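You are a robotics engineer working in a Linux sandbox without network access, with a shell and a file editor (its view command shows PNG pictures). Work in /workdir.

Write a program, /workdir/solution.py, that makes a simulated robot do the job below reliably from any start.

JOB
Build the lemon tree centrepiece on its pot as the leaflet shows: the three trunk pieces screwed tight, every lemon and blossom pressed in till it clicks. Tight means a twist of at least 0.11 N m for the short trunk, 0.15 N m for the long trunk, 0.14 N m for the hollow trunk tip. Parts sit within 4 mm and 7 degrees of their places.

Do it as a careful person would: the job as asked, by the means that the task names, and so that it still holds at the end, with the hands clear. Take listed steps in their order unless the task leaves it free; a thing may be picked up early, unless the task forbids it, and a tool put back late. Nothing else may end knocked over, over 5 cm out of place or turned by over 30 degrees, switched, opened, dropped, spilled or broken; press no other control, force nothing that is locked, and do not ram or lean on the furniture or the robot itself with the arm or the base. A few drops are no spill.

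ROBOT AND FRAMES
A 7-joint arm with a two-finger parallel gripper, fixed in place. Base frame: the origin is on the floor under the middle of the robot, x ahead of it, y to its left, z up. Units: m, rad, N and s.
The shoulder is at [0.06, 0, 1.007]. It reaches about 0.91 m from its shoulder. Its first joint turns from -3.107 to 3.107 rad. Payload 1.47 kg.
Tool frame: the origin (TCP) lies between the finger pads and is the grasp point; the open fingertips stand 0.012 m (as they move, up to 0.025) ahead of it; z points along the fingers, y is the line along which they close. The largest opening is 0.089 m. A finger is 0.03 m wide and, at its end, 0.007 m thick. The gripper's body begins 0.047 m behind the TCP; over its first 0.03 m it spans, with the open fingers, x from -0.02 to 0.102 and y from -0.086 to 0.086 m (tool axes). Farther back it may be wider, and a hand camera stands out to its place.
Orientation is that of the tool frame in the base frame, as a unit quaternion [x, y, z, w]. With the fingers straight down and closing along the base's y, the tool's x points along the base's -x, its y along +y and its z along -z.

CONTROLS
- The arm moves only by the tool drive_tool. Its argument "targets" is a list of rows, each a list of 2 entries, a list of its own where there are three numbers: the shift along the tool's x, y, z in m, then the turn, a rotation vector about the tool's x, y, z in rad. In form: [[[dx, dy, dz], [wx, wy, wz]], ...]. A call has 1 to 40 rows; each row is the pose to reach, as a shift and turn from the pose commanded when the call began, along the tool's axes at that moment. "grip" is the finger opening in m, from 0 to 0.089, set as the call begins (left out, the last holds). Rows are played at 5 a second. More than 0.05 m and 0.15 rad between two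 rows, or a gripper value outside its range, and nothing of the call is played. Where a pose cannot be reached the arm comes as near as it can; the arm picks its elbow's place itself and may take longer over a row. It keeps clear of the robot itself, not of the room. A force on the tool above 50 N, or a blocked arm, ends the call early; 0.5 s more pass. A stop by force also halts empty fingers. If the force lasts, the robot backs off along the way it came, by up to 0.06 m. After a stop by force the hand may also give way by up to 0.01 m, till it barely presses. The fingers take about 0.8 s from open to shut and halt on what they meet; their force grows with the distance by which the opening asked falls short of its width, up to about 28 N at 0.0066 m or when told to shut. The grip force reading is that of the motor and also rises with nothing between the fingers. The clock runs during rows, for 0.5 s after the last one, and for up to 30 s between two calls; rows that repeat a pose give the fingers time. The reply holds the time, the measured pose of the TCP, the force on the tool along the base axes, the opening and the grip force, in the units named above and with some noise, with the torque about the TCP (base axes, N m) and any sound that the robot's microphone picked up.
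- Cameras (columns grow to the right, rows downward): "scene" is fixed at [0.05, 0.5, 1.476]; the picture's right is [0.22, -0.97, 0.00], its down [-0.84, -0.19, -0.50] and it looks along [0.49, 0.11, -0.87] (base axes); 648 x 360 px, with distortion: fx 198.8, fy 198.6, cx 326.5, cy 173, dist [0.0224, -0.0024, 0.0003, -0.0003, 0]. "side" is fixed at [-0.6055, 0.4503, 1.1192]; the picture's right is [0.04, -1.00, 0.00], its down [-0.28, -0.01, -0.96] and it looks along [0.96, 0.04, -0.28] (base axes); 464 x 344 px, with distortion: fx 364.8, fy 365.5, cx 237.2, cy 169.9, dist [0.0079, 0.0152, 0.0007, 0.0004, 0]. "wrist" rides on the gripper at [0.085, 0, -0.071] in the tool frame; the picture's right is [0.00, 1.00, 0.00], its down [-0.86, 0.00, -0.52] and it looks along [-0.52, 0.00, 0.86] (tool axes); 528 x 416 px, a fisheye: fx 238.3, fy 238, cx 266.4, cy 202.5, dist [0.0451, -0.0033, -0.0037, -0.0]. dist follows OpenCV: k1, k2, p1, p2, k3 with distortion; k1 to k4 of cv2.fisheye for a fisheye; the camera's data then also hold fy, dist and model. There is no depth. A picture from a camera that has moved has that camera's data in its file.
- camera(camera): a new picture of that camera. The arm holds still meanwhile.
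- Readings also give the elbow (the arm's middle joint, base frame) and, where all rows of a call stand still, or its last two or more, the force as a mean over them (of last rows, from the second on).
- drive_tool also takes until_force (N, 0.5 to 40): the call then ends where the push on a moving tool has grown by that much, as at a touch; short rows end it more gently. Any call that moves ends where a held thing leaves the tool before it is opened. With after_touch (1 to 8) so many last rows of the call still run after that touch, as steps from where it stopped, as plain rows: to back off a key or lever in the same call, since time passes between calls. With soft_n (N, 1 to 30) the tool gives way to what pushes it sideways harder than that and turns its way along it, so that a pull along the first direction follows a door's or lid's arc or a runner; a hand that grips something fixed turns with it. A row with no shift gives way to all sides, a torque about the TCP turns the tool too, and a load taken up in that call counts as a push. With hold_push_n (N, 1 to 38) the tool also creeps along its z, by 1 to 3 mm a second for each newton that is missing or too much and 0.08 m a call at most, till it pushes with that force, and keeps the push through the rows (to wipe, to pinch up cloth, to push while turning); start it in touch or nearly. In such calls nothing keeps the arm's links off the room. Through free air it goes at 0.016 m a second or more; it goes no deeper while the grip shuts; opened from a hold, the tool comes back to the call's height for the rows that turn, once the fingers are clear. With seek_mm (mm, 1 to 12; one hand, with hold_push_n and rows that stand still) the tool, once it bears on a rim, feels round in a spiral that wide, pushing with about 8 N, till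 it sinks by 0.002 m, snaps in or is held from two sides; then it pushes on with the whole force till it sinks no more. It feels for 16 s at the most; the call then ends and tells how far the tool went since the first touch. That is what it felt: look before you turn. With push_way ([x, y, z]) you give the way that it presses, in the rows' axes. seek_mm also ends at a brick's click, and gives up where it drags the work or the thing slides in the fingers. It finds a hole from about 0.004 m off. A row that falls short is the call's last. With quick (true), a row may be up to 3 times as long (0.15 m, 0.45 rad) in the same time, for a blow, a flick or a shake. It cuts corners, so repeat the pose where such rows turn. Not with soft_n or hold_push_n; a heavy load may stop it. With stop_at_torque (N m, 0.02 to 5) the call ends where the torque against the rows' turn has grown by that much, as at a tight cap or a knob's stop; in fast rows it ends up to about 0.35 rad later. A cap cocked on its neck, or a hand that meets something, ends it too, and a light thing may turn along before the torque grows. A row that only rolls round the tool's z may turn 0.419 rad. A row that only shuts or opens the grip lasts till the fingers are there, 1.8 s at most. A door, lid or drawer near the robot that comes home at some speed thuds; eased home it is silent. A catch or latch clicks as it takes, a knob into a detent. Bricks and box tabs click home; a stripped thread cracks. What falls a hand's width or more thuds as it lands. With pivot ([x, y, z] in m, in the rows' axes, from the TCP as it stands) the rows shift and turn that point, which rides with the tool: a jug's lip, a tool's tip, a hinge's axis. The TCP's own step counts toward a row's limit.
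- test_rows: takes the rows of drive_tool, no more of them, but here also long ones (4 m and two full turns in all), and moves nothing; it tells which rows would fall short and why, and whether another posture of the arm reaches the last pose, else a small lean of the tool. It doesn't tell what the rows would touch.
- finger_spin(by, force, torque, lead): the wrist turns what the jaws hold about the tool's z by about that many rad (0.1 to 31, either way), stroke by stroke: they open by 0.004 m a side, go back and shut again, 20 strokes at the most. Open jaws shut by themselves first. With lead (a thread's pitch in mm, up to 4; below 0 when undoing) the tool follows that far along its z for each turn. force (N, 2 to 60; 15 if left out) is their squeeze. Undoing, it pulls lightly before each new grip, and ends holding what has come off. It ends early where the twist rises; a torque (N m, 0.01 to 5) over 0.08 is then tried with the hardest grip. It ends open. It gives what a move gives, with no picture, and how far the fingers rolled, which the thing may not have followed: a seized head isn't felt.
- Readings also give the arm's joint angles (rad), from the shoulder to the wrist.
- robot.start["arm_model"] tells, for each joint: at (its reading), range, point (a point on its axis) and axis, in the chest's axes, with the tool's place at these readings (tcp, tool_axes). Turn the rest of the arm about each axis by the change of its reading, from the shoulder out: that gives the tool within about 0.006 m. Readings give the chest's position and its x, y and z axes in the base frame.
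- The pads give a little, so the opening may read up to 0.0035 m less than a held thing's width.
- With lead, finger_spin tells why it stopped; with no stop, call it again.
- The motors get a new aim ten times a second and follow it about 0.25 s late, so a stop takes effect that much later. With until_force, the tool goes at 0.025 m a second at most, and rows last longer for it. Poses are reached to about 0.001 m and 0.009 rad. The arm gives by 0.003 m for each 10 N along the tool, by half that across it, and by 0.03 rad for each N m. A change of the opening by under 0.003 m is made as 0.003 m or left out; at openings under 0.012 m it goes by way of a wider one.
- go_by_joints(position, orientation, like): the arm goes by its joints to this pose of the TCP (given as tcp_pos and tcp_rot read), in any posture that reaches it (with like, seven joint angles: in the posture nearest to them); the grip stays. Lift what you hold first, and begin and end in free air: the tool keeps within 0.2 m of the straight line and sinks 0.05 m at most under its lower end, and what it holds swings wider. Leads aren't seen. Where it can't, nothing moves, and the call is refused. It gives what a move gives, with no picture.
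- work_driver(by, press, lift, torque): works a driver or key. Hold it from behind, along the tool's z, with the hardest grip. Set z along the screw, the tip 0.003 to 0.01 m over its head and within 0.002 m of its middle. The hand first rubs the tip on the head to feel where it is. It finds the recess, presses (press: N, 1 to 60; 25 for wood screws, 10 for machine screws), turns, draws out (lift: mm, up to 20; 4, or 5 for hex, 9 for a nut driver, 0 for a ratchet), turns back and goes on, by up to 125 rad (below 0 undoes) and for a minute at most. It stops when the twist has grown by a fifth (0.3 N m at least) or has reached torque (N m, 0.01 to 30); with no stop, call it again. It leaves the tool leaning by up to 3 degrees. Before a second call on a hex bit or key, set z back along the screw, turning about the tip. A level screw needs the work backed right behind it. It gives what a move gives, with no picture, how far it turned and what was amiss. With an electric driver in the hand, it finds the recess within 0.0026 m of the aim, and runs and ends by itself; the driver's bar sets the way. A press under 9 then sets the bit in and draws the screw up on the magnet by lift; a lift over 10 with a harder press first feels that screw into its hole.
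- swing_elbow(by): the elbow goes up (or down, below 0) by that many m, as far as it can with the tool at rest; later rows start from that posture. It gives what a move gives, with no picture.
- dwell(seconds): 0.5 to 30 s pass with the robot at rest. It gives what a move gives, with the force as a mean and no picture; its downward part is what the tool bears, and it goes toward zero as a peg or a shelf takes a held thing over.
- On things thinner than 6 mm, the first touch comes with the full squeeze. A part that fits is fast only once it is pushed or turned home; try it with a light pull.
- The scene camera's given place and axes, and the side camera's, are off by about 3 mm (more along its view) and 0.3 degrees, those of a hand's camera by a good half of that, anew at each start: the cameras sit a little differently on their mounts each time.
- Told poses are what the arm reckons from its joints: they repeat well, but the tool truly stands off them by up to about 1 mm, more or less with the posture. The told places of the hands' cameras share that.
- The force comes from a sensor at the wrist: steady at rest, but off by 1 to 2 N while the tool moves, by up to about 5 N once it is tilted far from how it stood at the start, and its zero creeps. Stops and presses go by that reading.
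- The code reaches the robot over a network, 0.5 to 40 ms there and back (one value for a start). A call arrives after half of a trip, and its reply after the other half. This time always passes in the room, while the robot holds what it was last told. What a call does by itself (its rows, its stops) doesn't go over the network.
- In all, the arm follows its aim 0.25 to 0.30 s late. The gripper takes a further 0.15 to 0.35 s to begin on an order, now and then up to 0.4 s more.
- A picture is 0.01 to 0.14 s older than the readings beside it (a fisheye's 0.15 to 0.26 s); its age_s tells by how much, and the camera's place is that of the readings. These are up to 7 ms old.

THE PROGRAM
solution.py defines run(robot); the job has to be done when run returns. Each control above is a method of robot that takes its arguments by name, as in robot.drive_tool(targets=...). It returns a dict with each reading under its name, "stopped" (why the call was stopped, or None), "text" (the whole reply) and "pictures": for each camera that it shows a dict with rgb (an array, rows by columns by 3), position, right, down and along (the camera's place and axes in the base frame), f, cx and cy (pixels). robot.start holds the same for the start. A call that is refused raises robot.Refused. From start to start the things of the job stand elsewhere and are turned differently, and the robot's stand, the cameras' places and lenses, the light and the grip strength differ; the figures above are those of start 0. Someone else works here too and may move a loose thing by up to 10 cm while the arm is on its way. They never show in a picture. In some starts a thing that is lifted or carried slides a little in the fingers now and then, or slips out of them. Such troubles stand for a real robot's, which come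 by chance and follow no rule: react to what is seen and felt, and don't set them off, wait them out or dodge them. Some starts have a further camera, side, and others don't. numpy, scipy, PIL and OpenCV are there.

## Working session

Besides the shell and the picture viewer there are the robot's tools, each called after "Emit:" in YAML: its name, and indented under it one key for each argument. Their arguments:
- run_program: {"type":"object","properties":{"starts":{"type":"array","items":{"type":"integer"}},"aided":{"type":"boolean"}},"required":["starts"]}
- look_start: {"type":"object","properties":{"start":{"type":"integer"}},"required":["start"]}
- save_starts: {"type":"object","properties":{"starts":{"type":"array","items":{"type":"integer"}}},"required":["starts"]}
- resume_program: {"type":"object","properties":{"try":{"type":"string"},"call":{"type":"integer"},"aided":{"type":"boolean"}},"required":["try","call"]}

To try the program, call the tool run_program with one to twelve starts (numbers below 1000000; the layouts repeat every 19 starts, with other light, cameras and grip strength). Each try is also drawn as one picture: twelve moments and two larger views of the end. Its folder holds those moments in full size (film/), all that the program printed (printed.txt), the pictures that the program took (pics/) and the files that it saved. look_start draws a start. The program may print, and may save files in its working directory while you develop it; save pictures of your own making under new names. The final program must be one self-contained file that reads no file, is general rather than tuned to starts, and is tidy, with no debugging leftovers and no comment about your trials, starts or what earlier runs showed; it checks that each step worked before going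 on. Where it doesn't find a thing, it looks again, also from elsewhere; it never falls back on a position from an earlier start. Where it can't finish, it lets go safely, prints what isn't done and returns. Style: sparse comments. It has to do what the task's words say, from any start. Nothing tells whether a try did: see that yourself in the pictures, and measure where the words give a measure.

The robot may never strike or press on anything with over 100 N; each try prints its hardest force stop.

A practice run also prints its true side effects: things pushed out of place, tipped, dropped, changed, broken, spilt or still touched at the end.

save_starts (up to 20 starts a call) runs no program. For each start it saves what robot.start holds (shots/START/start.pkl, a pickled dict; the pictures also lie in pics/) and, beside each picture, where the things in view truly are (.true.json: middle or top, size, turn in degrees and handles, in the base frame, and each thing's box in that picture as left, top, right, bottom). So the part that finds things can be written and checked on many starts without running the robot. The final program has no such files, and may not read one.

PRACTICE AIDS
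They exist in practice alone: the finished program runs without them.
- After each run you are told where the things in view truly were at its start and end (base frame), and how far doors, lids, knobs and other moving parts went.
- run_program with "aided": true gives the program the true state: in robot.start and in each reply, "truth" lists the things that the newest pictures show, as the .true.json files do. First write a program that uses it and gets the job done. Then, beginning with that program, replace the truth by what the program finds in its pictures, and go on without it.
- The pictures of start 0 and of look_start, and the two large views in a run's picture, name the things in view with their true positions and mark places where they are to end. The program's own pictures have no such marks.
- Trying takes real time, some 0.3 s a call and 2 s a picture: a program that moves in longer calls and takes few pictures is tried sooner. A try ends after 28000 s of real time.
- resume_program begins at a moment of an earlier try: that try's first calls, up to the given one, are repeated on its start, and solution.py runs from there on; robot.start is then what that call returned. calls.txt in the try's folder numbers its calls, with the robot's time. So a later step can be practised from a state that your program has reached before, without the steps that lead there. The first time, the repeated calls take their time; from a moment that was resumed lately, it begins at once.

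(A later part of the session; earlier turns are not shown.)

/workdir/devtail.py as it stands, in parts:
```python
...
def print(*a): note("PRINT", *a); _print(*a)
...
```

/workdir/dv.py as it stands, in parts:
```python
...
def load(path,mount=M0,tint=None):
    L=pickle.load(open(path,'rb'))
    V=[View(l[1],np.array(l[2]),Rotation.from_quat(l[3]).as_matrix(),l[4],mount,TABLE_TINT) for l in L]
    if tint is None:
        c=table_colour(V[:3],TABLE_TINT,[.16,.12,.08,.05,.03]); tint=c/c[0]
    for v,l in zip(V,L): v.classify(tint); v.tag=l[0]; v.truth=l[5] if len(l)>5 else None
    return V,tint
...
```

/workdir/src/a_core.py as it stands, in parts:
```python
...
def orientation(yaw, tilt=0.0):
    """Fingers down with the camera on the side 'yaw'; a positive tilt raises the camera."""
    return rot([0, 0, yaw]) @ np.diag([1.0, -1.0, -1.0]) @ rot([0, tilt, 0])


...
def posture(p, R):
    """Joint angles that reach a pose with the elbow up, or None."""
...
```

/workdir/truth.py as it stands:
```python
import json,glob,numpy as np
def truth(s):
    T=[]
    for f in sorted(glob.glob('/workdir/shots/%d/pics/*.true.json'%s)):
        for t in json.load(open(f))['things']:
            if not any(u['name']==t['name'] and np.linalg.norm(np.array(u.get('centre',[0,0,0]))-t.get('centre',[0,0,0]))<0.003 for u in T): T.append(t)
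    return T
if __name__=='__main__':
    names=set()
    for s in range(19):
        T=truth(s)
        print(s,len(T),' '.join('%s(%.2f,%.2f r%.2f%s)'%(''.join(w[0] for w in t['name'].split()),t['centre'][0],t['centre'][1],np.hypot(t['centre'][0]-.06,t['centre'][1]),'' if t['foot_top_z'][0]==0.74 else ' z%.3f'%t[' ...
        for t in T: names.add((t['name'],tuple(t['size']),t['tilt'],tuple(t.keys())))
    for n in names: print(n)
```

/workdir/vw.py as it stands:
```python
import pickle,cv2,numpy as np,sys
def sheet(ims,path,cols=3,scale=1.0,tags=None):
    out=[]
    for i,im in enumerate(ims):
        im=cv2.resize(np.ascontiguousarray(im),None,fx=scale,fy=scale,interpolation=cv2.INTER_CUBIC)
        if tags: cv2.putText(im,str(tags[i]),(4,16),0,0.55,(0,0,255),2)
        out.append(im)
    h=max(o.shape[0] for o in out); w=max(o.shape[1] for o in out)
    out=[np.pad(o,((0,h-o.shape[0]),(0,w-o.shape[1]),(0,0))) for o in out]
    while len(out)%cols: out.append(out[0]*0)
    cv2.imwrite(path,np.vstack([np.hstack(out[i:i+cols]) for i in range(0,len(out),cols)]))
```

```bash
cd /workdir && for s in 21 36; do tail -n 11 runs/012_start$s/log.txt | cut -c1-170; echo; done; grep -h -E 'plan|peck' runs/012_start*/log.txt; python3 - <<'E'
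import cv2,glob
from vw import sheet
f=sorted(glob.glob('runs/012_start21/film/*')); print(f[-3:])
p=sorted(glob.glob('runs/012_start21/pics/*wrist.png'))
sheet([cv2.imread(p[-2]),cv2.imread(p[-1]),cv2.resize(cv2.imread(f[-1]),None,fx=.8,fy=.8)],'v/a.png',3)
E
```

```text
#166 plan long trunk [ 0.3723 -0.2148  0.739 ] score 1.35 tilt -0.00
#167   > drive 0.041 t328 [514.    8.8 941.3] M [-0.2  0.1  0.2] Tz -0.02 w 0.0419  
#168   > go_by t332 [ 316.3 -182.8  893.9] F [0.  0.2 0.1] Tz -0.01 w 0.0419  
#170 measure long trunk [ 1.  -0.6 -0.1] [0. 0. 0.] 0.56 [ 0.3734 -0.2155  0.739 ] | true-me [0.6 0.5 1. ] tilt 0/0.0
#170 measure long trunk [ 1.  -0.6 -0.2] [0. 0. 0.] 0.56 [ 0.3734 -0.2155  0.7388] | true-me [0.6 0.5 1.2] tilt 0/0.0
#171   > go_by t334 [ 373.8 -215.5  882.1] F [-0.1  0.2  0.1] Tz -0.01 w 0.0419  
#173 measure long trunk [ 0.1  0.1 -0.1] [0. 0. 0.] 0.65 [ 0.3734 -0.2154  0.7387] | true-me [0.6 0.4 1.3] tilt 0/0.0
#173 measure long trunk [ 1.  -0.5 -0.5] [0. 0. 0.] 0.64 [ 0.3734 -0.2154  0.7385] | true-me [0.6 0.4 1.5] tilt 0/0.0
#174   > drive 6 t340 [ 373.9 -215.7  799.3] F [-0.7  0.4  1.4] Tz -0.01 w 0.0419 stopped in row 9: the force on the tool changed by as much as was aske ["stopped in row 
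#174 PRINT Not done: the hand met something
#174 END real 404 s

#168   > drive 0.039 t319 [ 372.2 -357.6  886.1] M [ 0.  -0.1  0.1] Tz 0.01 w 0.0391  
#169   > drive t321 [ 372.7 -357.4  946. ] F [ 0.2 -0.1 -0.3] Tz 0.0 w 0.0391  
#172   > go_by t326 [ 370.5 -356.   941.1] F [ 0.2  0.2 -0.2] Tz 0.02 w 0.0391  
#175   > go_by t330 [ 371.  -356.1  941.1] F [ 0.5  0.2 -0.3] Tz 0.01 w 0.0391  
#178   > go_by t335 [ 370.7 -356.1  941.2] F [ 0.3  0.2 -0.5] Tz 0.0 w 0.0391  
#180 measure large wreath [0.1 0.4 1. ] [-0.9  0.   1.1] 0.67 [ 0.3709 -0.3557  0.8421] | true-me [ 0.1 -0.3 -0.1] tilt 0/0.1
#180 plan long trunk [ 0.1468 -0.3135  0.7391] score 1.45 tilt -0.00
#181   > drive 0.041 t338 [ 370.7 -356.   941.2] M [ 0.3  0.2 -0.3] Tz 0.0 w 0.0421  
#181    REFUSED go_by_joints it found no way there; nothing moved
#181 PRINT Not done: go_by_joints was refused: it found no way there; nothing moved
#181 END real 396 s

#66 plan short trunk [ 0.4248 -0.1023  0.739 ] score 1.32 tilt -0.00
#98 peck 0 [-0.1  0.1 -4.7] [-0.37 -0.54  0.24]
#121 plan large wreath [ 0.6459 -0.3442  0.7389] score 1.39 tilt -0.00
#148 peck 0 [-0.2 -0.  -4.5] [ 0.03  0.06 -0.21]
#166 plan long trunk [ 0.3723 -0.2148  0.739 ] score 1.35 tilt -0.00
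#66 plan short trunk [0.5024 0.3495 0.7395] score 0.84 tilt -0.00
#95 peck 0 [ 0.   0.5 -0.4] [-0.41 -0.67  2.07]
#101 peck 1 [-0.2  0.3 -5.1] [0.02 0.23 0.13]
#124 plan large wreath [0.7456 0.459  0.7387] score 0.83 tilt -0.52
#159 peck 0 [-0.  -0.6 -4.3] [-0.34  0.28  0.18]
#182 plan long trunk [0.4691 0.3102 0.7394] score 1.35 tilt -0.00
#66 plan short trunk [ 0.3683 -0.2459  0.7393] score 1.33 tilt -0.00
#103 peck 0 [-0.3 -0.1 -4.7] [0.06 0.29 0.03]
#127 plan large wreath [ 0.6994 -0.1979  0.7393] score 1.39 tilt -0.00
#154 peck 0 [ 0.5  0.6 -0.8] [-0.4 -0.9  2.9]
#163 peck 1 [-0.5  0.3 -5.9] [-0.04  0.3  -0.21]
#182 plan long trunk [0.4667 0.0913 0.7387] score 1.31 tilt -0.00
#66 plan short trunk [ 0.5121 -0.3601  0.7388] score 1.34 tilt -0.00
#103 peck 0 [-0.3 -0.1 -4.2] [0.18 0.02 0.35]
#127 plan large wreath [ 0.4061 -0.6304  0.7386] score 1.24 tilt -0.15
#161 peck 0 [ 0.3 -0.1 -5.2] [-0.23 -0.21 -0.22]
#180 plan long trunk [ 0.1468 -0.3135  0.7391] score 1.45 tilt -0.00
['runs/012_start21/film/09_275s.png', 'runs/012_start21/film/10_305s.png', 'runs/012_start21/film/11_340s.png']
```

View /workdir/v/a.png

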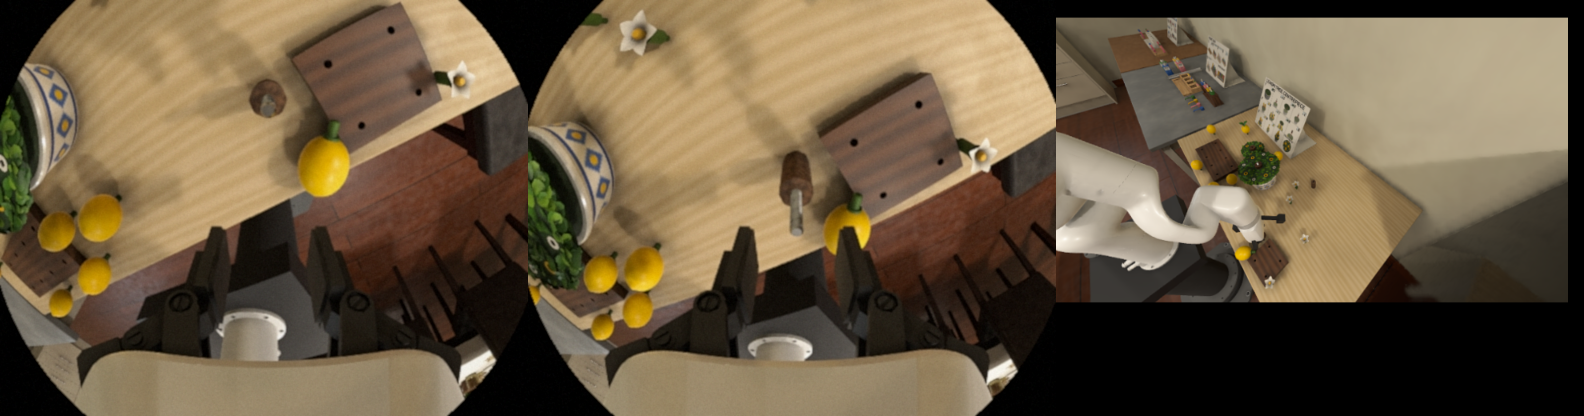

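```bash
cd /workdir && cat > tr.py <<'E'
import sys,pickle,glob,numpy as np
def events(d):
    meta=pickle.load(open(d+'/meta.pkl','rb')); known=[]
    for n,p,R,w,m,t,T in meta:
        for t in T or []:
            c=np.array(t['centre']); same=[k for k in known if k[0]==t['name'] and np.linalg.norm(k[1]-c)<.003]
            if not same:
                known.append((t['name'],c))
                if n>64 and np.linalg.norm(c-p)>.07: print(n,t['name'],c,t['tilt'],'tcp',p)
if __name__=='__main__':
    for a in sys.argv[1:]: d=glob.glob('/workdir/runs/*'+a)[-1]; print(d); events(d)
E
python3 tr.py 012_start21; grep -E '^#(6[0-9]|7[0-9]|8[0-9]) +>' runs/012_start21/log.txt | cut -c1-100; python3 - <<'E'
from dv import *
for r in (.2,.24,.26,.3,.33):
  for z in (.8,.89): print(r,z,posture(np.r_[.06+r,0,z],orientation(0)))
E
grep -c . runs/012_start36/calls.txt; tail -n 2 runs/012_start36/calls.txt
```

```text
/workdir/runs/012_start21
70 lemon pick [ 0.299 -0.233  0.763] 93 tcp [ 0.3632 -0.0854  0.8758]
157 large leaf wreath [0.514 0.01  0.857] 0 tcp [0.5139 0.0094 0.9452]
#61   > go_by t79 [ 615.7  166.7 1070.3] F [ 0.   0.2 -0.1] Tz -0.02 w 0.0888  
#64   > go_by t82 [ 455.9  423.8 1070.2] F [-0.4  0.1  0.1] Tz -0.02 w 0.0888  
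#67   > drive 0.044 t91 [ 455.1  424.5 1070. ] M [-0.4  0.2  0.1] Tz -0.03 w 0.044  
#68   > go_by t94 [363.2 -85.4 875.8] F [0.  0.1 0.5] Tz -0.01 w 0.044  
#71   > go_by t97 [ 424.2 -102.5  853.9] F [-0.6  0.   0.2] Tz 0.0 w 0.044  
#74   > drive 6 t103 [ 424.5 -102.6  775.5] M [-0.4 -0.6  0. ] Tz 0.0 w 0.044  
#77   > drive 6 t105 [ 424.6 -102.6  775.6] M [-0.4 -0.6  0.2] Tz 0.0 w 0.044  
#78   > drive 6 t106 [ 423.7 -101.9  775.5] M [-0.3 -0.4  0.1] Tz 0.0 w 0.044  
#79   > drive 6 t108 [ 424.7 -102.6  775.8] M [-0.6 -0.5 -0. ] Tz 0.0 w 0.044  
#80   > drive 6 t109 [ 424.7 -102.5  775.9] M [-0.6 -0.5 -0. ] Tz 0.0 w 0.044  
#81   > drive 0.0 t110 [ 424.4 -102.2  775.9] M [-0.5 -0.2  0. ] Tz -0.01 w 0.0272  
#82   > drive t111 [ 424.  -102.2  811.4] F [ 0.   0.  -0.4] Tz -0.01 w 0.0272  
#85   > go_by t114 [ 423.2 -101.5  870.6] F [-0.4  0.1 -0.8] Tz -0.01 w 0.0272  
#86   > go_by t116 [489.1   7.6 900.7] F [ 0.2  0.5 -0.2] Tz 0.0 w 0.0272  
#89   > go_by t119 [513.9   8.9 876.1] F [-0.3 -0.2 -0.3] Tz 0.0 w 0.0272  
0.2 0.8 None
0.2 0.89 [ 0.     -1.0089  0.      3.0046  0.      1.1459  0.    ]
0.24 0.8 [ 0.     -0.4789  0.      3.0412  0.      0.5793  0.    ]
0.24 0.89 [ 0.     -0.7745  0.      2.9049  0.      1.0112  0.    ]
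0.26 0.8 [ 0.     -0.3847  0.      2.9755  0.      0.5508  0.    ]
0.26 0.89 [ 0.     -0.6724  0.      2.8509  0.      0.9632  0.    ]
0.3 0.8 [ 0.     -0.2277  0.      2.8433  0.      0.526   0.    ]
0.3 0.89 [ 0.     -0.4917  0.      2.736   0.      0.8972  0.    ]
0.33 0.8 [ 0.     -0.1268  0.      2.7424  0.      0.526   0.    ]
0.33 0.89 [ 0.     -0.3718  0.      2.6448  0.      0.8686  0.    ]
181
180 336.0 s camera
181 337.8 s drive_tool
```

```bash
cd /workdir && ls && wc -l src/*.py && cat build.sh devtail.py
```

```text
build.sh
c1.py
cal0.npy
cam.py
devtail.py
dv.py
g1.py
g2.py
g3.py
kin.py
lg.sh
pics
runs
shots
solution.py
src
start0
t1.py
t2.py
t3.py
tr.py
truth.py
v
vw.py
x1.py
x2.py
x3.py
x4.py
x5.py
x6.py
x7.py
xlib.py
  141 src/a_core.py
  101 src/b_view.py
  195 src/c_kit.py
  141 src/d_chart.py
   73 src/e_hand.py
  123 src/f_room.py
  366 src/g_build.py
 1140 total
#!/bin/bash
# build.sh final | build.sh dev [extra files]
cd /workdir
if [ "$1" = final ]; then cat src/[a-z]_*.py | grep -v '  # DEV$' > solution.py; else shift; cat src/[a-z]_*.py "$@" devtail.py > solution.py; fi
python3 -c "import ast;ast.parse(open('solution.py').read())" && wc -l solution.py


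# ================= dev harness
import pickle, traceback, time
np.set_printoptions(precision=4, suppress=True, linewidth=220)
_log = open("log.txt", "w"); _meta = []; _state = {"n": 0, "truth": None}
def note(*a): _log.write("#%d " % _state["n"] + " ".join(map(str, a)) + "\n"); _log.flush()
def mm(v): return np.round(np.asarray(v) * 1e3, 1)
_print = print
def print(*a): note("PRINT", *a); _print(*a)
_KNOWN = ('time_s','tcp_pos','tcp_rot','force','ft_torque','width','grasp_force','joint angles','elbow','chest position','chest axes',"joints allow a turn about the tool's z of",'mean force','stopped')
class Spy:
    def __init__(s, robot): s.r = robot; s.start = robot.start; s.Refused = robot.Refused
    def __getattr__(s, name):
        def call(**k):
            try: r = getattr(s.r, name)(**k)
            except s.Refused as e: note("   REFUSED", name, e); raise
            _state["n"] += 1
            if name == "camera": _state["truth"] = r.get("truth"); return r
            if name != "test_rows":
                extra = [l[:130] for l in r["text"].split("\n") if l.split(":")[0] not in _KNOWN]
                opts = {a: b for a, b in k.items() if a not in ("targets", "position", "orientation", "like", "seconds")}
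                if name != "dwell" or extra:
                    note("  >", name[:5], *opts.values(), "t%.0f" % r["time_s"], mm(r["tcp_pos"]), "M" if "mean force" in r else "F", np.round(r.get("mean force", r["force"]), 1), "Tz", r["ft_torque"][2], "w", r["width"], (r["stopped"] or "")[:70], extra or "")
            return r
        return call
_look = Hand.look
def _spy_look(self, *a, **k):
    v = _look(self, *a, **k); v.n = _state["n"]; v.truth = _state["truth"]
    _meta.append((v.n, self.p, self.R, self.width, self.mount.copy(), self.tint, v.truth)); return v
Hand.look = _spy_look
_run = run
def run(robot):
    t0 = time.time()
    try: _run(Spy(robot))
    except BaseException: note(traceback.format_exc()); raise
    finally: pickle.dump(_meta, open("meta.pkl", "wb")); note("END real %.0f s" % (time.time() - t0))
_NAME = {LEMON:'lemon pick',BLOSSOM:'blossom pick',SHORT_TRUNK:'short trunk',LONG_TRUNK:'long trunk',TRUNK_TIP:'hollow trunk tip',LARGE_WREATH:'large leaf wreath',SMALL_WREATH:'small leaf wreath'}
_MID = {LEMON:.037,BLOSSOM:.0255,SHORT_TRUNK:.039,LONG_TRUNK:.053,TRUNK_TIP:.023,LARGE_WREATH:.015,SMALL_WREATH:.015}
def versus(part, view):
    T = [t for t in (getattr(view, "truth", None) or []) if t["name"] == _NAME.get(part.kind)]
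    if not T: return ""
    c = part.at(_MID[part.kind]); t = min(T, key=lambda t: np.linalg.norm(c - t["centre"]))
    return "| true-me %s tilt %s/%.1f" % (mm(t["centre"] - c), t.get("tilt"), np.degrees(between(part.axis, UP)))
```

```bash
cd /workdir && cat src/a_core.py src/b_view.py
```

```text
"""Builds the lemon tree centrepiece, guided by the wrist camera and the force sensor."""
from copy import copy
from dataclasses import dataclass, field
from itertools import combinations, product

import cv2
import numpy as np
from scipy import ndimage
from scipy.optimize import least_squares
from scipy.spatial.transform import Rotation

UP = np.array([0.0, 0.0, 1.0])


class Trouble(Exception):
    """A step did not work."""


# ---------------------------------------------------------------- geometry

def rot(vector):
    return cv2.Rodrigues(np.asarray(vector, float))[0]


def rotvec(matrix):
    return Rotation.from_matrix(matrix).as_rotvec()


def unit(v):
    return v / (np.linalg.norm(v, axis=-1, keepdims=True) + 1e-12)


def wrap(angle, period=2 * np.pi):
    return (angle + period / 2) % period - period / 2


def level(angle):
    """The horizontal unit vector, or vectors, with this bearing."""
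    angle = np.asarray(angle, float)
    return np.stack([np.cos(angle), np.sin(angle), 0 * angle], -1)


def bearing(v):
    return np.arctan2(v[..., 1], v[..., 0])


def apart(a, b):
    return np.linalg.norm((np.asarray(a) - b)[..., :2], axis=-1)


def between(a, b):
    return np.arccos(np.clip(a @ b, -1, 1))


def swing(a, b):
    """The smallest rotation that takes direction a to direction b."""
    return rot(unit(np.cross(a, b)) * between(a, b))


def ramp(x, low, high):
    return np.clip((x - low) / (high - low), 0, 1)


# ---------------------------------------------------------------- the robot's shape

SHOULDER = np.array([0.06, 0.0, 1.007])
JOINT_AXES = np.array([[0, 0, 1.0], [0, 1, 0]] * 3 + [[0, 0, 1]])
JOINT_POINTS = SHOULDER + [[0, 0, 0], [0, 0, 0], [0, 0, 0.293], [0.0525, 0, 0.293],
                           [-0.025, 0, 0.6355], [-0.025, 0, 0.6355], [-0.101, 0, 0.7325]]
UPRIGHT_TCP = SHOULDER + [-0.101, 0, 0.8825]
JOINT_LOW = np.array([-3.0, -1.9, -3.0, 0.62, -3.0, -1.55, -2.97])
JOINT_HIGH = np.array([3.0, 1.95, 3.0, 3.05, 3.0, 3.0, 2.97])
LENS = np.array([0.085, 0.0, -0.071])
SIGHT = np.array([-0.516, 0.0, 0.857])
WIDEST = 0.089


def heading(p):
    return bearing(p - SHOULDER)


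def orientation(yaw, tilt=0.0):
    """Fingers down with the camera on the side 'yaw'; a positive tilt raises the camera."""
    return rot([0, 0, yaw]) @ np.diag([1.0, -1.0, -1.0]) @ rot([0, tilt, 0])


def forward(q):
    turn, shift, points, axes = np.eye(3), np.zeros(3), [], []
    for axis, point, angle in zip(JOINT_AXES, JOINT_POINTS, q):
        points.append(turn @ point + shift)
        axes.append(turn @ axis)
        step = rot(axis * angle)
        shift = turn @ (point - step @ point) + shift
        turn = turn @ step
    return turn @ UPRIGHT_TCP + shift, turn * [-1, -1, 1], np.array(points), np.array(axes)


def posture(p, R):
    """Joint angles that reach a pose with the elbow up, or None."""
    if np.linalg.norm(p - 0.247 * R[:, 2] - SHOULDER) > 0.725:
        return None
    h = heading(p - 0.247 * R[:, 2])
    q = np.array([h, 0.3, 0, 1.7, 0, 1.1, wrap(h - np.arctan2(R[0, 1], -R[1, 1]))])
    for _ in range(30):
        tcp, turn, points, axes = forward(q)
        error = np.r_[p - tcp, 0.3 * rotvec(R @ turn.T)]
        if np.linalg.norm(error) < 1e-4:
            q[[4, 6]] = wrap(q[[4, 6]])
            return q if np.all((q > JOINT_LOW) & (q < JOINT_HIGH)) else None
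        J = np.vstack([np.cross(axes, tcp - points).T, 0.3 * axes.T])
        J[:, 2] = 0
        step = J.T @ np.linalg.solve(J @ J.T + 1e-5 * np.eye(6), error)
        q = q + step * min(1.0, 0.5 / np.abs(step).max())
        q[3] = max(q[3], 0.5)
    return None


def fingertip(width):
    """How far the fingertips stand ahead of the TCP: they swing on links as they close."""
    return np.sqrt(0.055 ** 2 - (width / 2 - 0.009) ** 2) - 0.030


def finger_boxes(width):
    """Both fingers as boxes (x, y and z ranges) in the tool frame."""
    w, tip = width / 2, fingertip(width)
    right = [((-0.015, 0.015), (w, w + 0.007), (tip - 0.017, tip)),
             ((-0.015, 0.015), (w, w + 0.012), (tip - 0.040, tip - 0.017)),
             ((-0.017, 0.017), (w + 0.002, w + 0.022), (tip - 0.050, tip - 0.036)),
             ((-0.017, 0.017), (w + 0.002, w + 0.036), (-0.075, tip - 0.047))]
    return right + [(x, (-y[1], -y[0]), z) for x, y, z in right]


PALM = ((-0.02, 0.022), (-0.056, 0.056), (-0.077, -0.047))
CAMERA_BOX = ((0.02, 0.102), (-0.05, 0.05), (-0.11, -0.047))
WRIST_BOX = ((-0.04, 0.04), (-0.055, 0.055), (-0.25, -0.077))


def box_surface(box, step):
    ticks = [np.linspace(a, b, int(np.ceil((b - a) / step)) + 1) for a, b in box]
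    points = np.stack(np.meshgrid(*ticks, indexing="ij"), -1).reshape(-1, 3)
    return points[np.isclose(points[..., None], np.array(box)).any((1, 2))]


# ---------------------------------------------------------------- pictures

TABLE_TINT = np.array([1.0, 0.83, 0.57])


def table_colour(views, tint, tolerances):
    """The colour of the table top in these pictures, or None where little of it shows."""
    pixels = np.concatenate([v.rgb[::3, ::3][v.usable[::3, ::3]] for v in views]) + 1
    pixels = pixels[(pixels[:, 0] > 80) & (pixels[:, 0] < 250)]
    hue = np.log(pixels[:, 1:] / pixels[:, :1])
    for spread in tolerances:
        alike = pixels[(np.abs(hue - np.log(tint[1:])) < [spread, 2 * spread]).all(1)]
        if len(alike) < 400:
            return None
        tint = np.median(alike / alike[:, :1], 0)
    return tint * np.median(alike[:, 0])


class View:
    """A wrist picture with its geometry and its maps of the kit's colours."""

    def __init__(self, picture, tcp, tool, width, mount, tint):
        self.rgb = picture["rgb"].astype(np.float32)
        self.focal = np.array([picture["f"], picture["fy"]])
        self.centre = np.array([picture["cx"], picture["cy"]])
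        self.dist = np.r_[np.asarray(picture["dist"])[::-1], 1.0]
        self.tcp, self.tool = tcp, tool
        self.remount(mount)
        rows, cols = np.indices(self.rgb.shape[:2])
        self.usable = np.hypot(cols - self.centre[0], rows - self.centre[1]) < 1.14 * self.focal[0]
        self.round_fingers = self.usable = self.free_of([tcp + box_surface(PALM, 0.02) @ tool.T])
        self.usable = self.free_of([tcp + box_surface(box, 0.02) @ tool.T for box in finger_boxes(width)])
        self.classify(tint)

    def remount(self, mount):
        """mount: the camera's place and its rotation vector in the tool frame."""
        self.eye, self.axes = self.tcp + self.tool @ mount[:3], self.tool @ rot(mount[3:])
        return self

    def project(self, points):
        p = (points - self.eye) @ self.axes
        off_axis = np.hypot(p[..., 0], p[..., 1]) + 1e-12
        angle = np.minimum(np.arctan2(off_axis, p[..., 2]), 1.6)
        scale = angle * np.polyval(self.dist, angle ** 2) / off_axis
        return self.centre + self.focal * p[..., :2] * scale[..., None]

    def ray(self, pixels):
        p = (pixels - self.centre) / self.focal
        radius = np.linalg.norm(p, axis=-1, keepdims=True)
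        angle = radius
        for _ in range(5):
            angle = radius / np.polyval(self.dist, angle ** 2)
        return np.concatenate([np.sin(angle) * unit(p), np.cos(angle)], -1) @ self.axes.T

    def on_plane(self, pixels, z):
        ray = self.ray(pixels)
        return self.eye + ray * (z - self.eye[2]) / np.minimum(ray[..., 2:], -1e-3)

    def free_of(self, bodies):
        """The usable pixels that none of these convex bodies covers."""
        mask = self.usable.astype(np.uint8)
        for points in bodies:
            cv2.fillConvexPoly(mask, cv2.convexHull(self.project(points).round().astype(np.int32)), 0)
        return cv2.erode(mask, np.ones((3, 3), np.uint8)) > 0

    def limited_to(self, usable):
        view = copy(self)
        view.usable, view.maps = usable, dict(self.maps, usable=usable.astype(np.float32))
        return view

    def past(self, parts):
        """This view without what these parts cover."""
        return self.limited_to(self.free_of([p.base + s @ p.turn.T for p in parts for s in p.kind.skins]))

    def classify(self, tint):
        rgb = cv2.GaussianBlur(self.rgb, (0, 0), 0.6)
        table = table_colour([self], tint, [0.04])
        self.light = 170.0 if table is None else table[0]
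        n = rgb / (tint * self.light).astype(np.float32) + 0.02
        bright = n[..., :2].mean(-1)
        green, blue = np.log(n[..., 1] / n[..., 0]), np.log(n[..., 2] / n[..., 1])
        # Where the red channel is at its limit, yellow and beige look greener than they are.
        green -= ramp(rgb[..., 0], 235, 253) * np.clip(green, 0, 0.2)
        self.maps = {
            "yellow": ramp(-blue, 0.35, 0.7) * ramp(-green, -0.24, -0.14) * ramp(bright, 0.22, 0.34),
            "green": ramp(green, 0.17, 0.29) * ramp(-blue, -0.42, -0.28) * ramp(-bright, -1.2, -0.95),
            "white": ramp(blue, 0.1, 0.22) * ramp(bright, 0.55, 0.8) * ramp(green, -0.02, 0.04),
            "brown": ramp(-green, 0.025, 0.085) * ramp(-bright, -0.85, -0.65) * ramp(blue, -0.5, -0.3),
            "orange": ramp(-blue, 0.15, 0.35) * ramp(-green, -0.1, -0.03) * ramp(bright, 0.2, 0.3),
            "dark": ramp(-bright, -0.15, -0.08),
            "table": ramp(-abs(green), -0.08, -0.05) * ramp(-abs(blue), -0.22, -0.13) * ramp(bright, 0.4, 0.55)}
        self.maps["usable"] = self.usable.astype(np.float32)

    def sample(self, image, pixels):
        """Values of a map, given by name or as an array, at these pixels."""
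        image = self.maps[image] if isinstance(image, str) else image
        grid = pixels.reshape(-1, pixels.shape[-2] if pixels.ndim > 2 else 1, 2).astype(np.float32)
        values = cv2.remap(image, grid, None, cv2.INTER_LINEAR)
        return values.reshape(pixels.shape[:-1] + image.shape[2:])
```

```bash
cd /workdir && cat src/c_kit.py src/d_chart.py
```

```text
# ---------------------------------------------------------------- the kit

TABLE = 0.74
STEM = 0.012
DECK = 0.016
HUB = 0.03
STUD = 0.046


@dataclass(eq=False)
class Shape:
    """A convex solid of revolution, or a flat disc, of one colour."""
    colour: str
    profile: list
    offset: tuple = (0.0, 0.0, 0.0)

    def __post_init__(self):
        ring = level(np.linspace(0, 2 * np.pi, 48, endpoint=False))
        self.points = np.concatenate([r * ring + h * UP for r, h in self.profile]) + self.offset


def skin(profile, step=0.004):
    """Points all over a solid of revolution."""
    profile = np.array([(0, profile[0][1])] + profile + [(0, profile[-1][1])])
    arc = np.r_[0, np.cumsum(np.linalg.norm(np.diff(profile, axis=0), axis=1))]
    marks = np.r_[np.arange(0, arc[-1], step), arc[1], arc[-2]]
    return np.concatenate([r * level(np.linspace(0, 2 * np.pi, int(7 * r / step) + 1, endpoint=False)) + h * UP
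                           for r, h in zip(*(np.interp(marks, arc, c) for c in profile.T))])


@dataclass(eq=False)
class Kind:
    """shapes: what shows in a picture; solids: the profiles of what takes up room."""
    name: str
    shapes: list
    solids: list
    width: float = 0.0
    grip_height: float = 0.0
    grip_depth: float = 0.0
    period: float = 0.0

    def __post_init__(self):
        self.skins = [skin(profile) for profile in self.solids]
        self.points = np.concatenate(self.skins)
        self.radius, self.height = self.points[:, 0].max(), self.points[:, 2].max()


@dataclass(eq=False)
class Part:
    kind: Kind
    base: np.ndarray
    turn: np.ndarray = field(default_factory=lambda: np.eye(3))
    match: float = 0.0

    @property
    def axis(self):
        return self.turn[:, 2]

    @property
    def points(self):
        return self.base + self.kind.points @ self.turn.T

    def at(self, height):
        return self.base + height * self.axis

    def carried(self, p, R):
        """This part, given in a frame, as it stands when that frame has the pose p, R."""
        return Part(self.kind, p + R @ self.base, R @ self.turn, self.match)

    def seen_from(self, p, R):
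        return self.carried(-R.T @ p, R.T)


def rod(radius, low, high):
    return [(radius, low), (radius, high)]


def sockets(radius, count, first=0.0):
    return [radius * level(first + 2 * np.pi * i / count) + DECK * UP for i in range(count)]


def trunk(name, radius, length, grip_height, grip_depth, stud=True):
    body, rest = rod(radius, 0, length), rod(0.004, length, length + STUD)
    top = Shape("white", rest) if stud else Shape("dark", [(0.0045, length)])
    return Kind(name, [Shape("brown", body), top], [body, rest] if stud else [body], 2 * radius, grip_height, grip_depth)


def wreath(name, radius, yellow, white):
    hub = rod(0.0155, DECK, HUB)
    shapes = [Shape("yellow", [(0.0093, 0)], s) for s in yellow] + [Shape("white", [(0.0072, 0)], s) for s in white]
    return Kind(name, shapes + [Shape("brown", hub)], [rod(radius, 0, DECK), hub], 0.031, 0.025, 0.006,
                2 * np.pi / len(yellow))


def lemon(name, leaves):
    slope = np.linspace(-1.4, 1.4, 21)
    body, stem = list(zip(0.0235 * np.cos(slope) ** 0.94, 0.044 + 0.029 * np.sin(slope))), rod(0.00425, 0, 0.016)
    return Kind(name, [Shape("yellow", body), Shape("green", stem)], [body, stem] + leaves, 0.047, 0.044, 0.018)


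LOWER_SOCKETS, BLOSSOM_SOCKETS, UPPER_SOCKETS = sockets(0.063, 4), sockets(0.07, 4, np.pi / 4), sockets(0.0445, 3)
POT = Kind("pot", [Shape("green", [(0.0616, 0.0687)])], [rod(0.071, 0, 0.071), rod(0.004, 0.07, 0.086)])
SHORT_TRUNK = trunk("short trunk", 0.014, 0.032, 0.022, 0.01)
LONG_TRUNK = trunk("long trunk", 0.0125, 0.06, 0.044, 0.014)
TRUNK_TIP = trunk("trunk tip", 0.011, 0.046, 0.032, 0.013, stud=False)
LARGE_WREATH = wreath("large wreath", 0.088, LOWER_SOCKETS, BLOSSOM_SOCKETS)
SMALL_WREATH = wreath("small wreath", 0.06, UPPER_SOCKETS, [])
LEMON = lemon("lemon", [])
LEAFY_LEMON = lemon("leafy lemon", [rod(0.024, 0.07, 0.095)])
BLOSSOM = Kind("blossom", [Shape("green", rod(0.0028, 0, STEM)), Shape("green", rod(0.00625, STEM, 0.036)),
                           Shape("orange", rod(0.0035, 0.046, 0.052))],
               [rod(0.007, 0, 0.04), [(0.009, 0.04), (0.017, 0.047), (0.017, 0.052)]], 0.031, 0.046, 0.013)
TRUNKS, WREATHS, LEMONS = (SHORT_TRUNK, LONG_TRUNK, TRUNK_TIP), (LARGE_WREATH, SMALL_WREATH), (LEMON, LEAFY_LEMON)


def outline(view, shape, base, turn):
    """Points on a shape's outline in a view, in the part's frame, with their outward normals in the picture."""
    pixels = view.project(base + shape.points @ turn.T)
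    hull = cv2.convexHull(pixels.astype(np.float32), returnPoints=False)[:, 0]
    hull = np.r_[hull, hull[0]]
    edges = np.diff(pixels[hull], axis=0)
    arc = np.r_[0, np.cumsum(np.linalg.norm(edges, axis=1))]
    marks = np.linspace(0, arc[-1], int(np.clip(arc[-1] / 2.5, 8, 120)), endpoint=False)
    points = np.stack([np.interp(marks, arc, c) for c in shape.points[hull].T], -1)
    return points, unit(edges[np.searchsorted(arc, marks, "right") - 1] @ [[0, -1], [1, 0]])


def find_edges(view, colour, pixels, normals, reach):
    """How far along each normal the colour ends, and how clearly."""
    steps = np.arange(-reach - 2, reach + 2.1, 0.5)
    line = pixels[:, None] + steps[:, None] * normals[:, None]
    inside, rgb = view.sample(colour, line), view.sample(view.rgb, line)
    ends = inside[:, :-8] * (1 - inside[:, 8:]) * view.sample("usable", line[:, 4:-4])
    contrast = np.linalg.norm(rgb[:, 6:-2] - rgb[:, 2:-6], axis=-1)
    rows = np.arange(len(pixels))
    best = np.clip((ends * contrast).argmax(1), 1, ends.shape[1] - 2)
    left, middle, right = (contrast[rows, best + i] for i in (-1, 0, 1))
    shift = np.clip(0.5 * (right - left) / np.maximum(2 * middle - left - right, 1e-3), -1, 1)
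    return steps[4 + best] + 0.5 * shift, ends[rows, best] * ramp(middle, 4, 15)


def trace(part, view, reach):
    """The part's outline in a view: its points, their normals, the edges found there and their weights."""
    found = []
    for shape in part.kind.shapes:
        points, normals = outline(view, shape, part.base, part.turn)
        pixels = view.project(part.base + points @ part.turn.T)
        gaps, weights = find_edges(view, shape.colour, pixels, normals, reach)
        shown = view.sample("usable", pixels) > 0.5
        found.append([a[shown] for a in (points, normals, pixels + gaps[:, None] * normals, weights)])
    return [np.concatenate(a) for a in zip(*found)]


def fit(guess, views, spread, frame=np.eye(3), reaches=(7, 4, 2.5, 2)):
    """The pose near a guess that suits the outlines best. spread: the doubt in shift and turn, in frame's axes."""
    spread = np.r_[spread, 0.3] + 1e-9

    def posed(x):
        x = x * spread
        return Part(guess.kind, guess.base + frame @ x[:3], rot(frame @ x[3:6]) @ guess.turn)

    def misses(x):
        part = posed(x)
        return np.concatenate([((v.project(part.base + points @ part.turn.T) - edges) * normals).sum(1)
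                               for v, (points, normals, edges, _) in zip(views, traces)]) + x[6] * spread[6]

    x = np.zeros(7)
    for reach in reaches:
        traces = [trace(posed(x), v, reach) for v in views]
        clear = np.concatenate([t[3] for t in traces])
        miss = misses(x)
        J = np.stack([(misses(x + step) - miss) / 0.01 for step in 0.01 * np.eye(7)], 1)
        for scale in reach * np.array([0.6, 0.4, 0.25, 0.25]):
            weights = clear / (1 + (miss / scale) ** 2) ** 2
            step = -np.linalg.solve((J.T * weights) @ J + np.eye(7), J.T @ (weights * miss) + x)
            x, miss = x + step, miss + J @ step
    part = posed(x)
    part.match = (clear * (np.abs(miss) < 1)).sum() / (len(clear) + 5)
    return part


def calibrate(pot, views, mount):
    """The camera's mount and the pot's place that together explain the pot's outline in all views."""
    def misses(x):
        seen = [((v.remount(x[:6]).project(x[6:] + points) - edges) * normals).sum(1) * clear
                for v, (points, normals, edges, clear) in zip(views, traces)]
        return np.concatenate(seen + [(x[:6] - mount) / 0.01])

    x = np.r_[mount, pot.base]
    for reach in (10, 6, 3, 2, 2):
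        traces = [trace(Part(POT, x[6:]), v.remount(x[:6]), reach) for v in views]
        x = least_squares(misses, x, loss="cauchy", f_scale=reach / 5, x_scale=1e-3).x
    return x[:6], Part(POT, x[6:])


# ---------------------------------------------------------------- finding things

class Chart:
    """What several views agree on, in level slices over a patch of the table."""

    def __init__(self, views, centre, half_size, step=0.004):
        self.views, self.step, self.slices, self.layers = views, step, {}, {}
        ticks = np.arange(-half_size, half_size + step / 2, step)
        self.grid = np.stack(np.meshgrid(centre[0] + ticks, centre[1] + ticks, [0.0]), -1)[:, :, 0]

    def layer(self, colour, z):
        """The share of the views that see this colour toward each point at height z."""
        if (colour, z) in self.layers:
            return self.layers[colour, z]
        if z not in self.slices:
            points = self.grid + z * UP
            pixels = [v.project(points).astype(np.float32) for v in self.views]
            weights = [v.sample("usable", p) * np.float32(0.3 / np.linalg.norm(points - v.eye, axis=-1)) ** 2
                       for v, p in zip(self.views, pixels)]
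            total = sum(weights) + 0.1
            self.slices[z] = pixels, [w / total for w in weights]
        self.layers[colour, z] = sum(w * v.sample(colour, p) for v, p, w in zip(self.views, *self.slices[z]))
        return self.layers[colour, z]

    def share(self, colour, height, region, turn=0.0):
        """The mean of a slice over a region round each point; region(along, across) or an outer radius or two radii."""
        ticks = self.step * np.arange(-int(0.25 / self.step), int(0.25 / self.step) + 1)
        x, y = np.meshgrid(ticks, ticks)
        if callable(region):
            kernel = region(x * np.cos(turn) + y * np.sin(turn), y * np.cos(turn) - x * np.sin(turn))
        else:
            inner, outer = region if isinstance(region, tuple) else (0, region)
            kernel = (np.hypot(x, y) >= inner) & (np.hypot(x, y) <= outer)
        used = np.maximum(abs(x), abs(y)) <= np.maximum(abs(x), abs(y))[kernel].max()
        kernel = kernel[np.ix_(used.any(1), used.any(0))]
        return np.clip(cv2.filter2D(self.layer(colour, TABLE + height), -1, kernel / kernel.sum()), 0, 1)

    def peaks(self, score, least, gap, count=12):
        score = score.copy()
        for _ in range(count):
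            index = np.unravel_index(score.argmax(), score.shape)
            if score[index] < least:
                return
            yield self.grid[index] + TABLE * UP, score[index]
            score[apart(self.grid, self.grid[index]) < gap] = 0

    def standing(self, kind):
        """How much each point looks like the foot of an upright part of this kind."""
        share = self.share
        if kind is POT:
            return np.sqrt(share("green", 0.069, 0.055) * share("white", 0.069, (0.063, 0.07)))
        if kind in WREATHS:
            r = kind.radius
            return (share("green", 0.012, (r - 0.014, r - 0.004)) * share("brown", 0.024, 0.012)
                    * (1 - share("green", 0.012, (r + 0.012, r + 0.024))))
        if kind in LEMONS:
            return share("yellow", 0.044, 0.02) * np.sqrt(1 - share("yellow", 0.044, (0.028, 0.04)))
        if kind is BLOSSOM:
            return np.cbrt(share("white", 0.049, (0.005, 0.012)) * share("green", 0.022, 0.004)
                           * share("orange", 0.049, 0.002)) * (1 - share("white", 0.049, (0.021, 0.03))) * (
                               1 - share("green", 0.016, (0.018, 0.03)))
        r, length = kind.solids[0][1]
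        body = np.sqrt(share("brown", 0.008, r - 0.002) * share("brown", length - 0.006, r - 0.002))
        return body * (1 - share("brown", length - 0.006, (r + 0.005, r + 0.014))) * (
            1 - share("green", 0.016, (0.022, 0.034)))

    def table_top(self):
        """The corners of the table top, as far as it shows."""
        bare = cv2.morphologyEx((self.layer("table", TABLE) > 0.6).astype(np.uint8), cv2.MORPH_OPEN, np.ones((3, 3)))
        labels, _ = ndimage.label(bare)
        largest = labels == 1 + np.bincount(labels.ravel(), minlength=2)[1:].argmax()
        return cv2.convexHull(self.grid[largest][:, :2].astype(np.float32))

    def within(self, corners):
        mask = np.zeros(self.grid.shape[:2], np.uint8)
        return cv2.fillConvexPoly(mask, ((corners - self.grid[0, 0, :2]) / self.step).round().astype(np.int32), 1)

    def leaflet(self, ahead):
        """The middle of the leaflet's foot, and the way that it leans."""
        def best(turn):
            score = (self.share("white", 0.008, lambda a, b: (abs(a - 0.015) < 0.012) & (abs(b) < 0.21), turn)
                     * self.share("table", 0, lambda a, b: (abs(a + 0.015) < 0.012) & (abs(b) < 0.21), turn))
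            foot, value = next(self.peaks(score, 0, 1))
            return value, turn, foot

        _, turn, _ = max(map(best, ahead + np.arange(-1.3, 1.31, 0.1)))
        value, turn, foot = max(map(best, turn + np.arange(-0.06, 0.07, 0.02)))
        note("leaflet", foot, turn, value)  # DEV
        return foot, turn

    def trays(self, table):
        wood = self.layer("brown", TABLE + 0.018) + 0.5 * self.layer("yellow", TABLE + 0.018) > 0.45
        wood = wood.astype(np.uint8) * table
        size = int(0.07 / self.step)
        wood = cv2.morphologyEx(wood, cv2.MORPH_OPEN, cv2.getStructuringElement(cv2.MORPH_ELLIPSE, (size, size)))
        wood = cv2.dilate(wood, np.ones((9, 9))) * (self.layer("table", TABLE + 0.018) < 0.7)
        return self.grid[::2, ::2][wood[::2, ::2] > 0] + (TABLE + 0.018) * UP

    def candidates(self, kind, area):
        """Upright parts of this kind that the views suggest, with how well their outlines match."""
        score = self.standing(kind) * area
        for foot, value in self.peaks(score, 0.22, 0.035, 3 if kind in WREATHS else 12):
            part = Part(kind, foot)
            if kind in WREATHS:
                part = turned_to_match(part, self.views)
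            spread = [0.004, 0.004, 0.003 if kind in LEMONS else 0.001, 0, 0, 0.1 * bool(kind.period)]
            part = fit(part, self.views, spread, reaches=(4, 2.5, 2))
            part.match = np.sqrt(part.match * value)
            yield part


def turned_to_match(part, views):
    """A wreath turned so that its yellow sockets lie where the views show them."""
    angles = np.arange(0, part.kind.period, 0.02)
    spots = [s.offset for s in part.kind.shapes if s.colour == "yellow"]
    points = np.array([part.base + spots @ (part.turn @ rot(a * UP)).T for a in angles])
    votes = sum(v.sample(cv2.blur(v.maps["yellow"] * v.usable, (9, 9)), v.project(points)).sum(1) for v in views)
    votes = ndimage.gaussian_filter1d(votes, 5, mode="wrap")
    return Part(part.kind, part.base, part.turn @ rot(wrap(angles[votes.argmax()], part.kind.period) * UP))


def identify(chart, area, wanted):
    """The parts in a chart that best account for the wanted kinds."""
    def best(kind, count, least):
        parts = sorted(chart.candidates(kind, area), key=lambda p: -p.match)
        return [p for p in parts if p.match > least][:count]

    found = best(LEMON, wanted.count(LEMON) + wanted.count(LEAFY_LEMON), 0.42)
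    if found and LEAFY_LEMON in wanted:
        leaves = chart.share("green", 0.08, 0.02)
        leafy = max(found, key=lambda p: leaves.ravel()[apart(chart.grid, p.base).argmin()])
        leafy.kind = LEAFY_LEMON
    found += best(BLOSSOM, wanted.count(BLOSSOM), 0.17)
    for kind in WREATHS:
        found += best(kind, wanted.count(kind), 0.35)
    choices = [best(kind, 4, 0.35) + [None] for kind in TRUNKS if kind in wanted]
    sets = [[p for p in parts if p] for parts in product(*choices)]
    sets = [s for s in sets if all(apart(a.base, b.base) > 0.02 for a, b in combinations(s, 2))]
    return found + max(sets, key=lambda s: sum(p.match for p in s))
```

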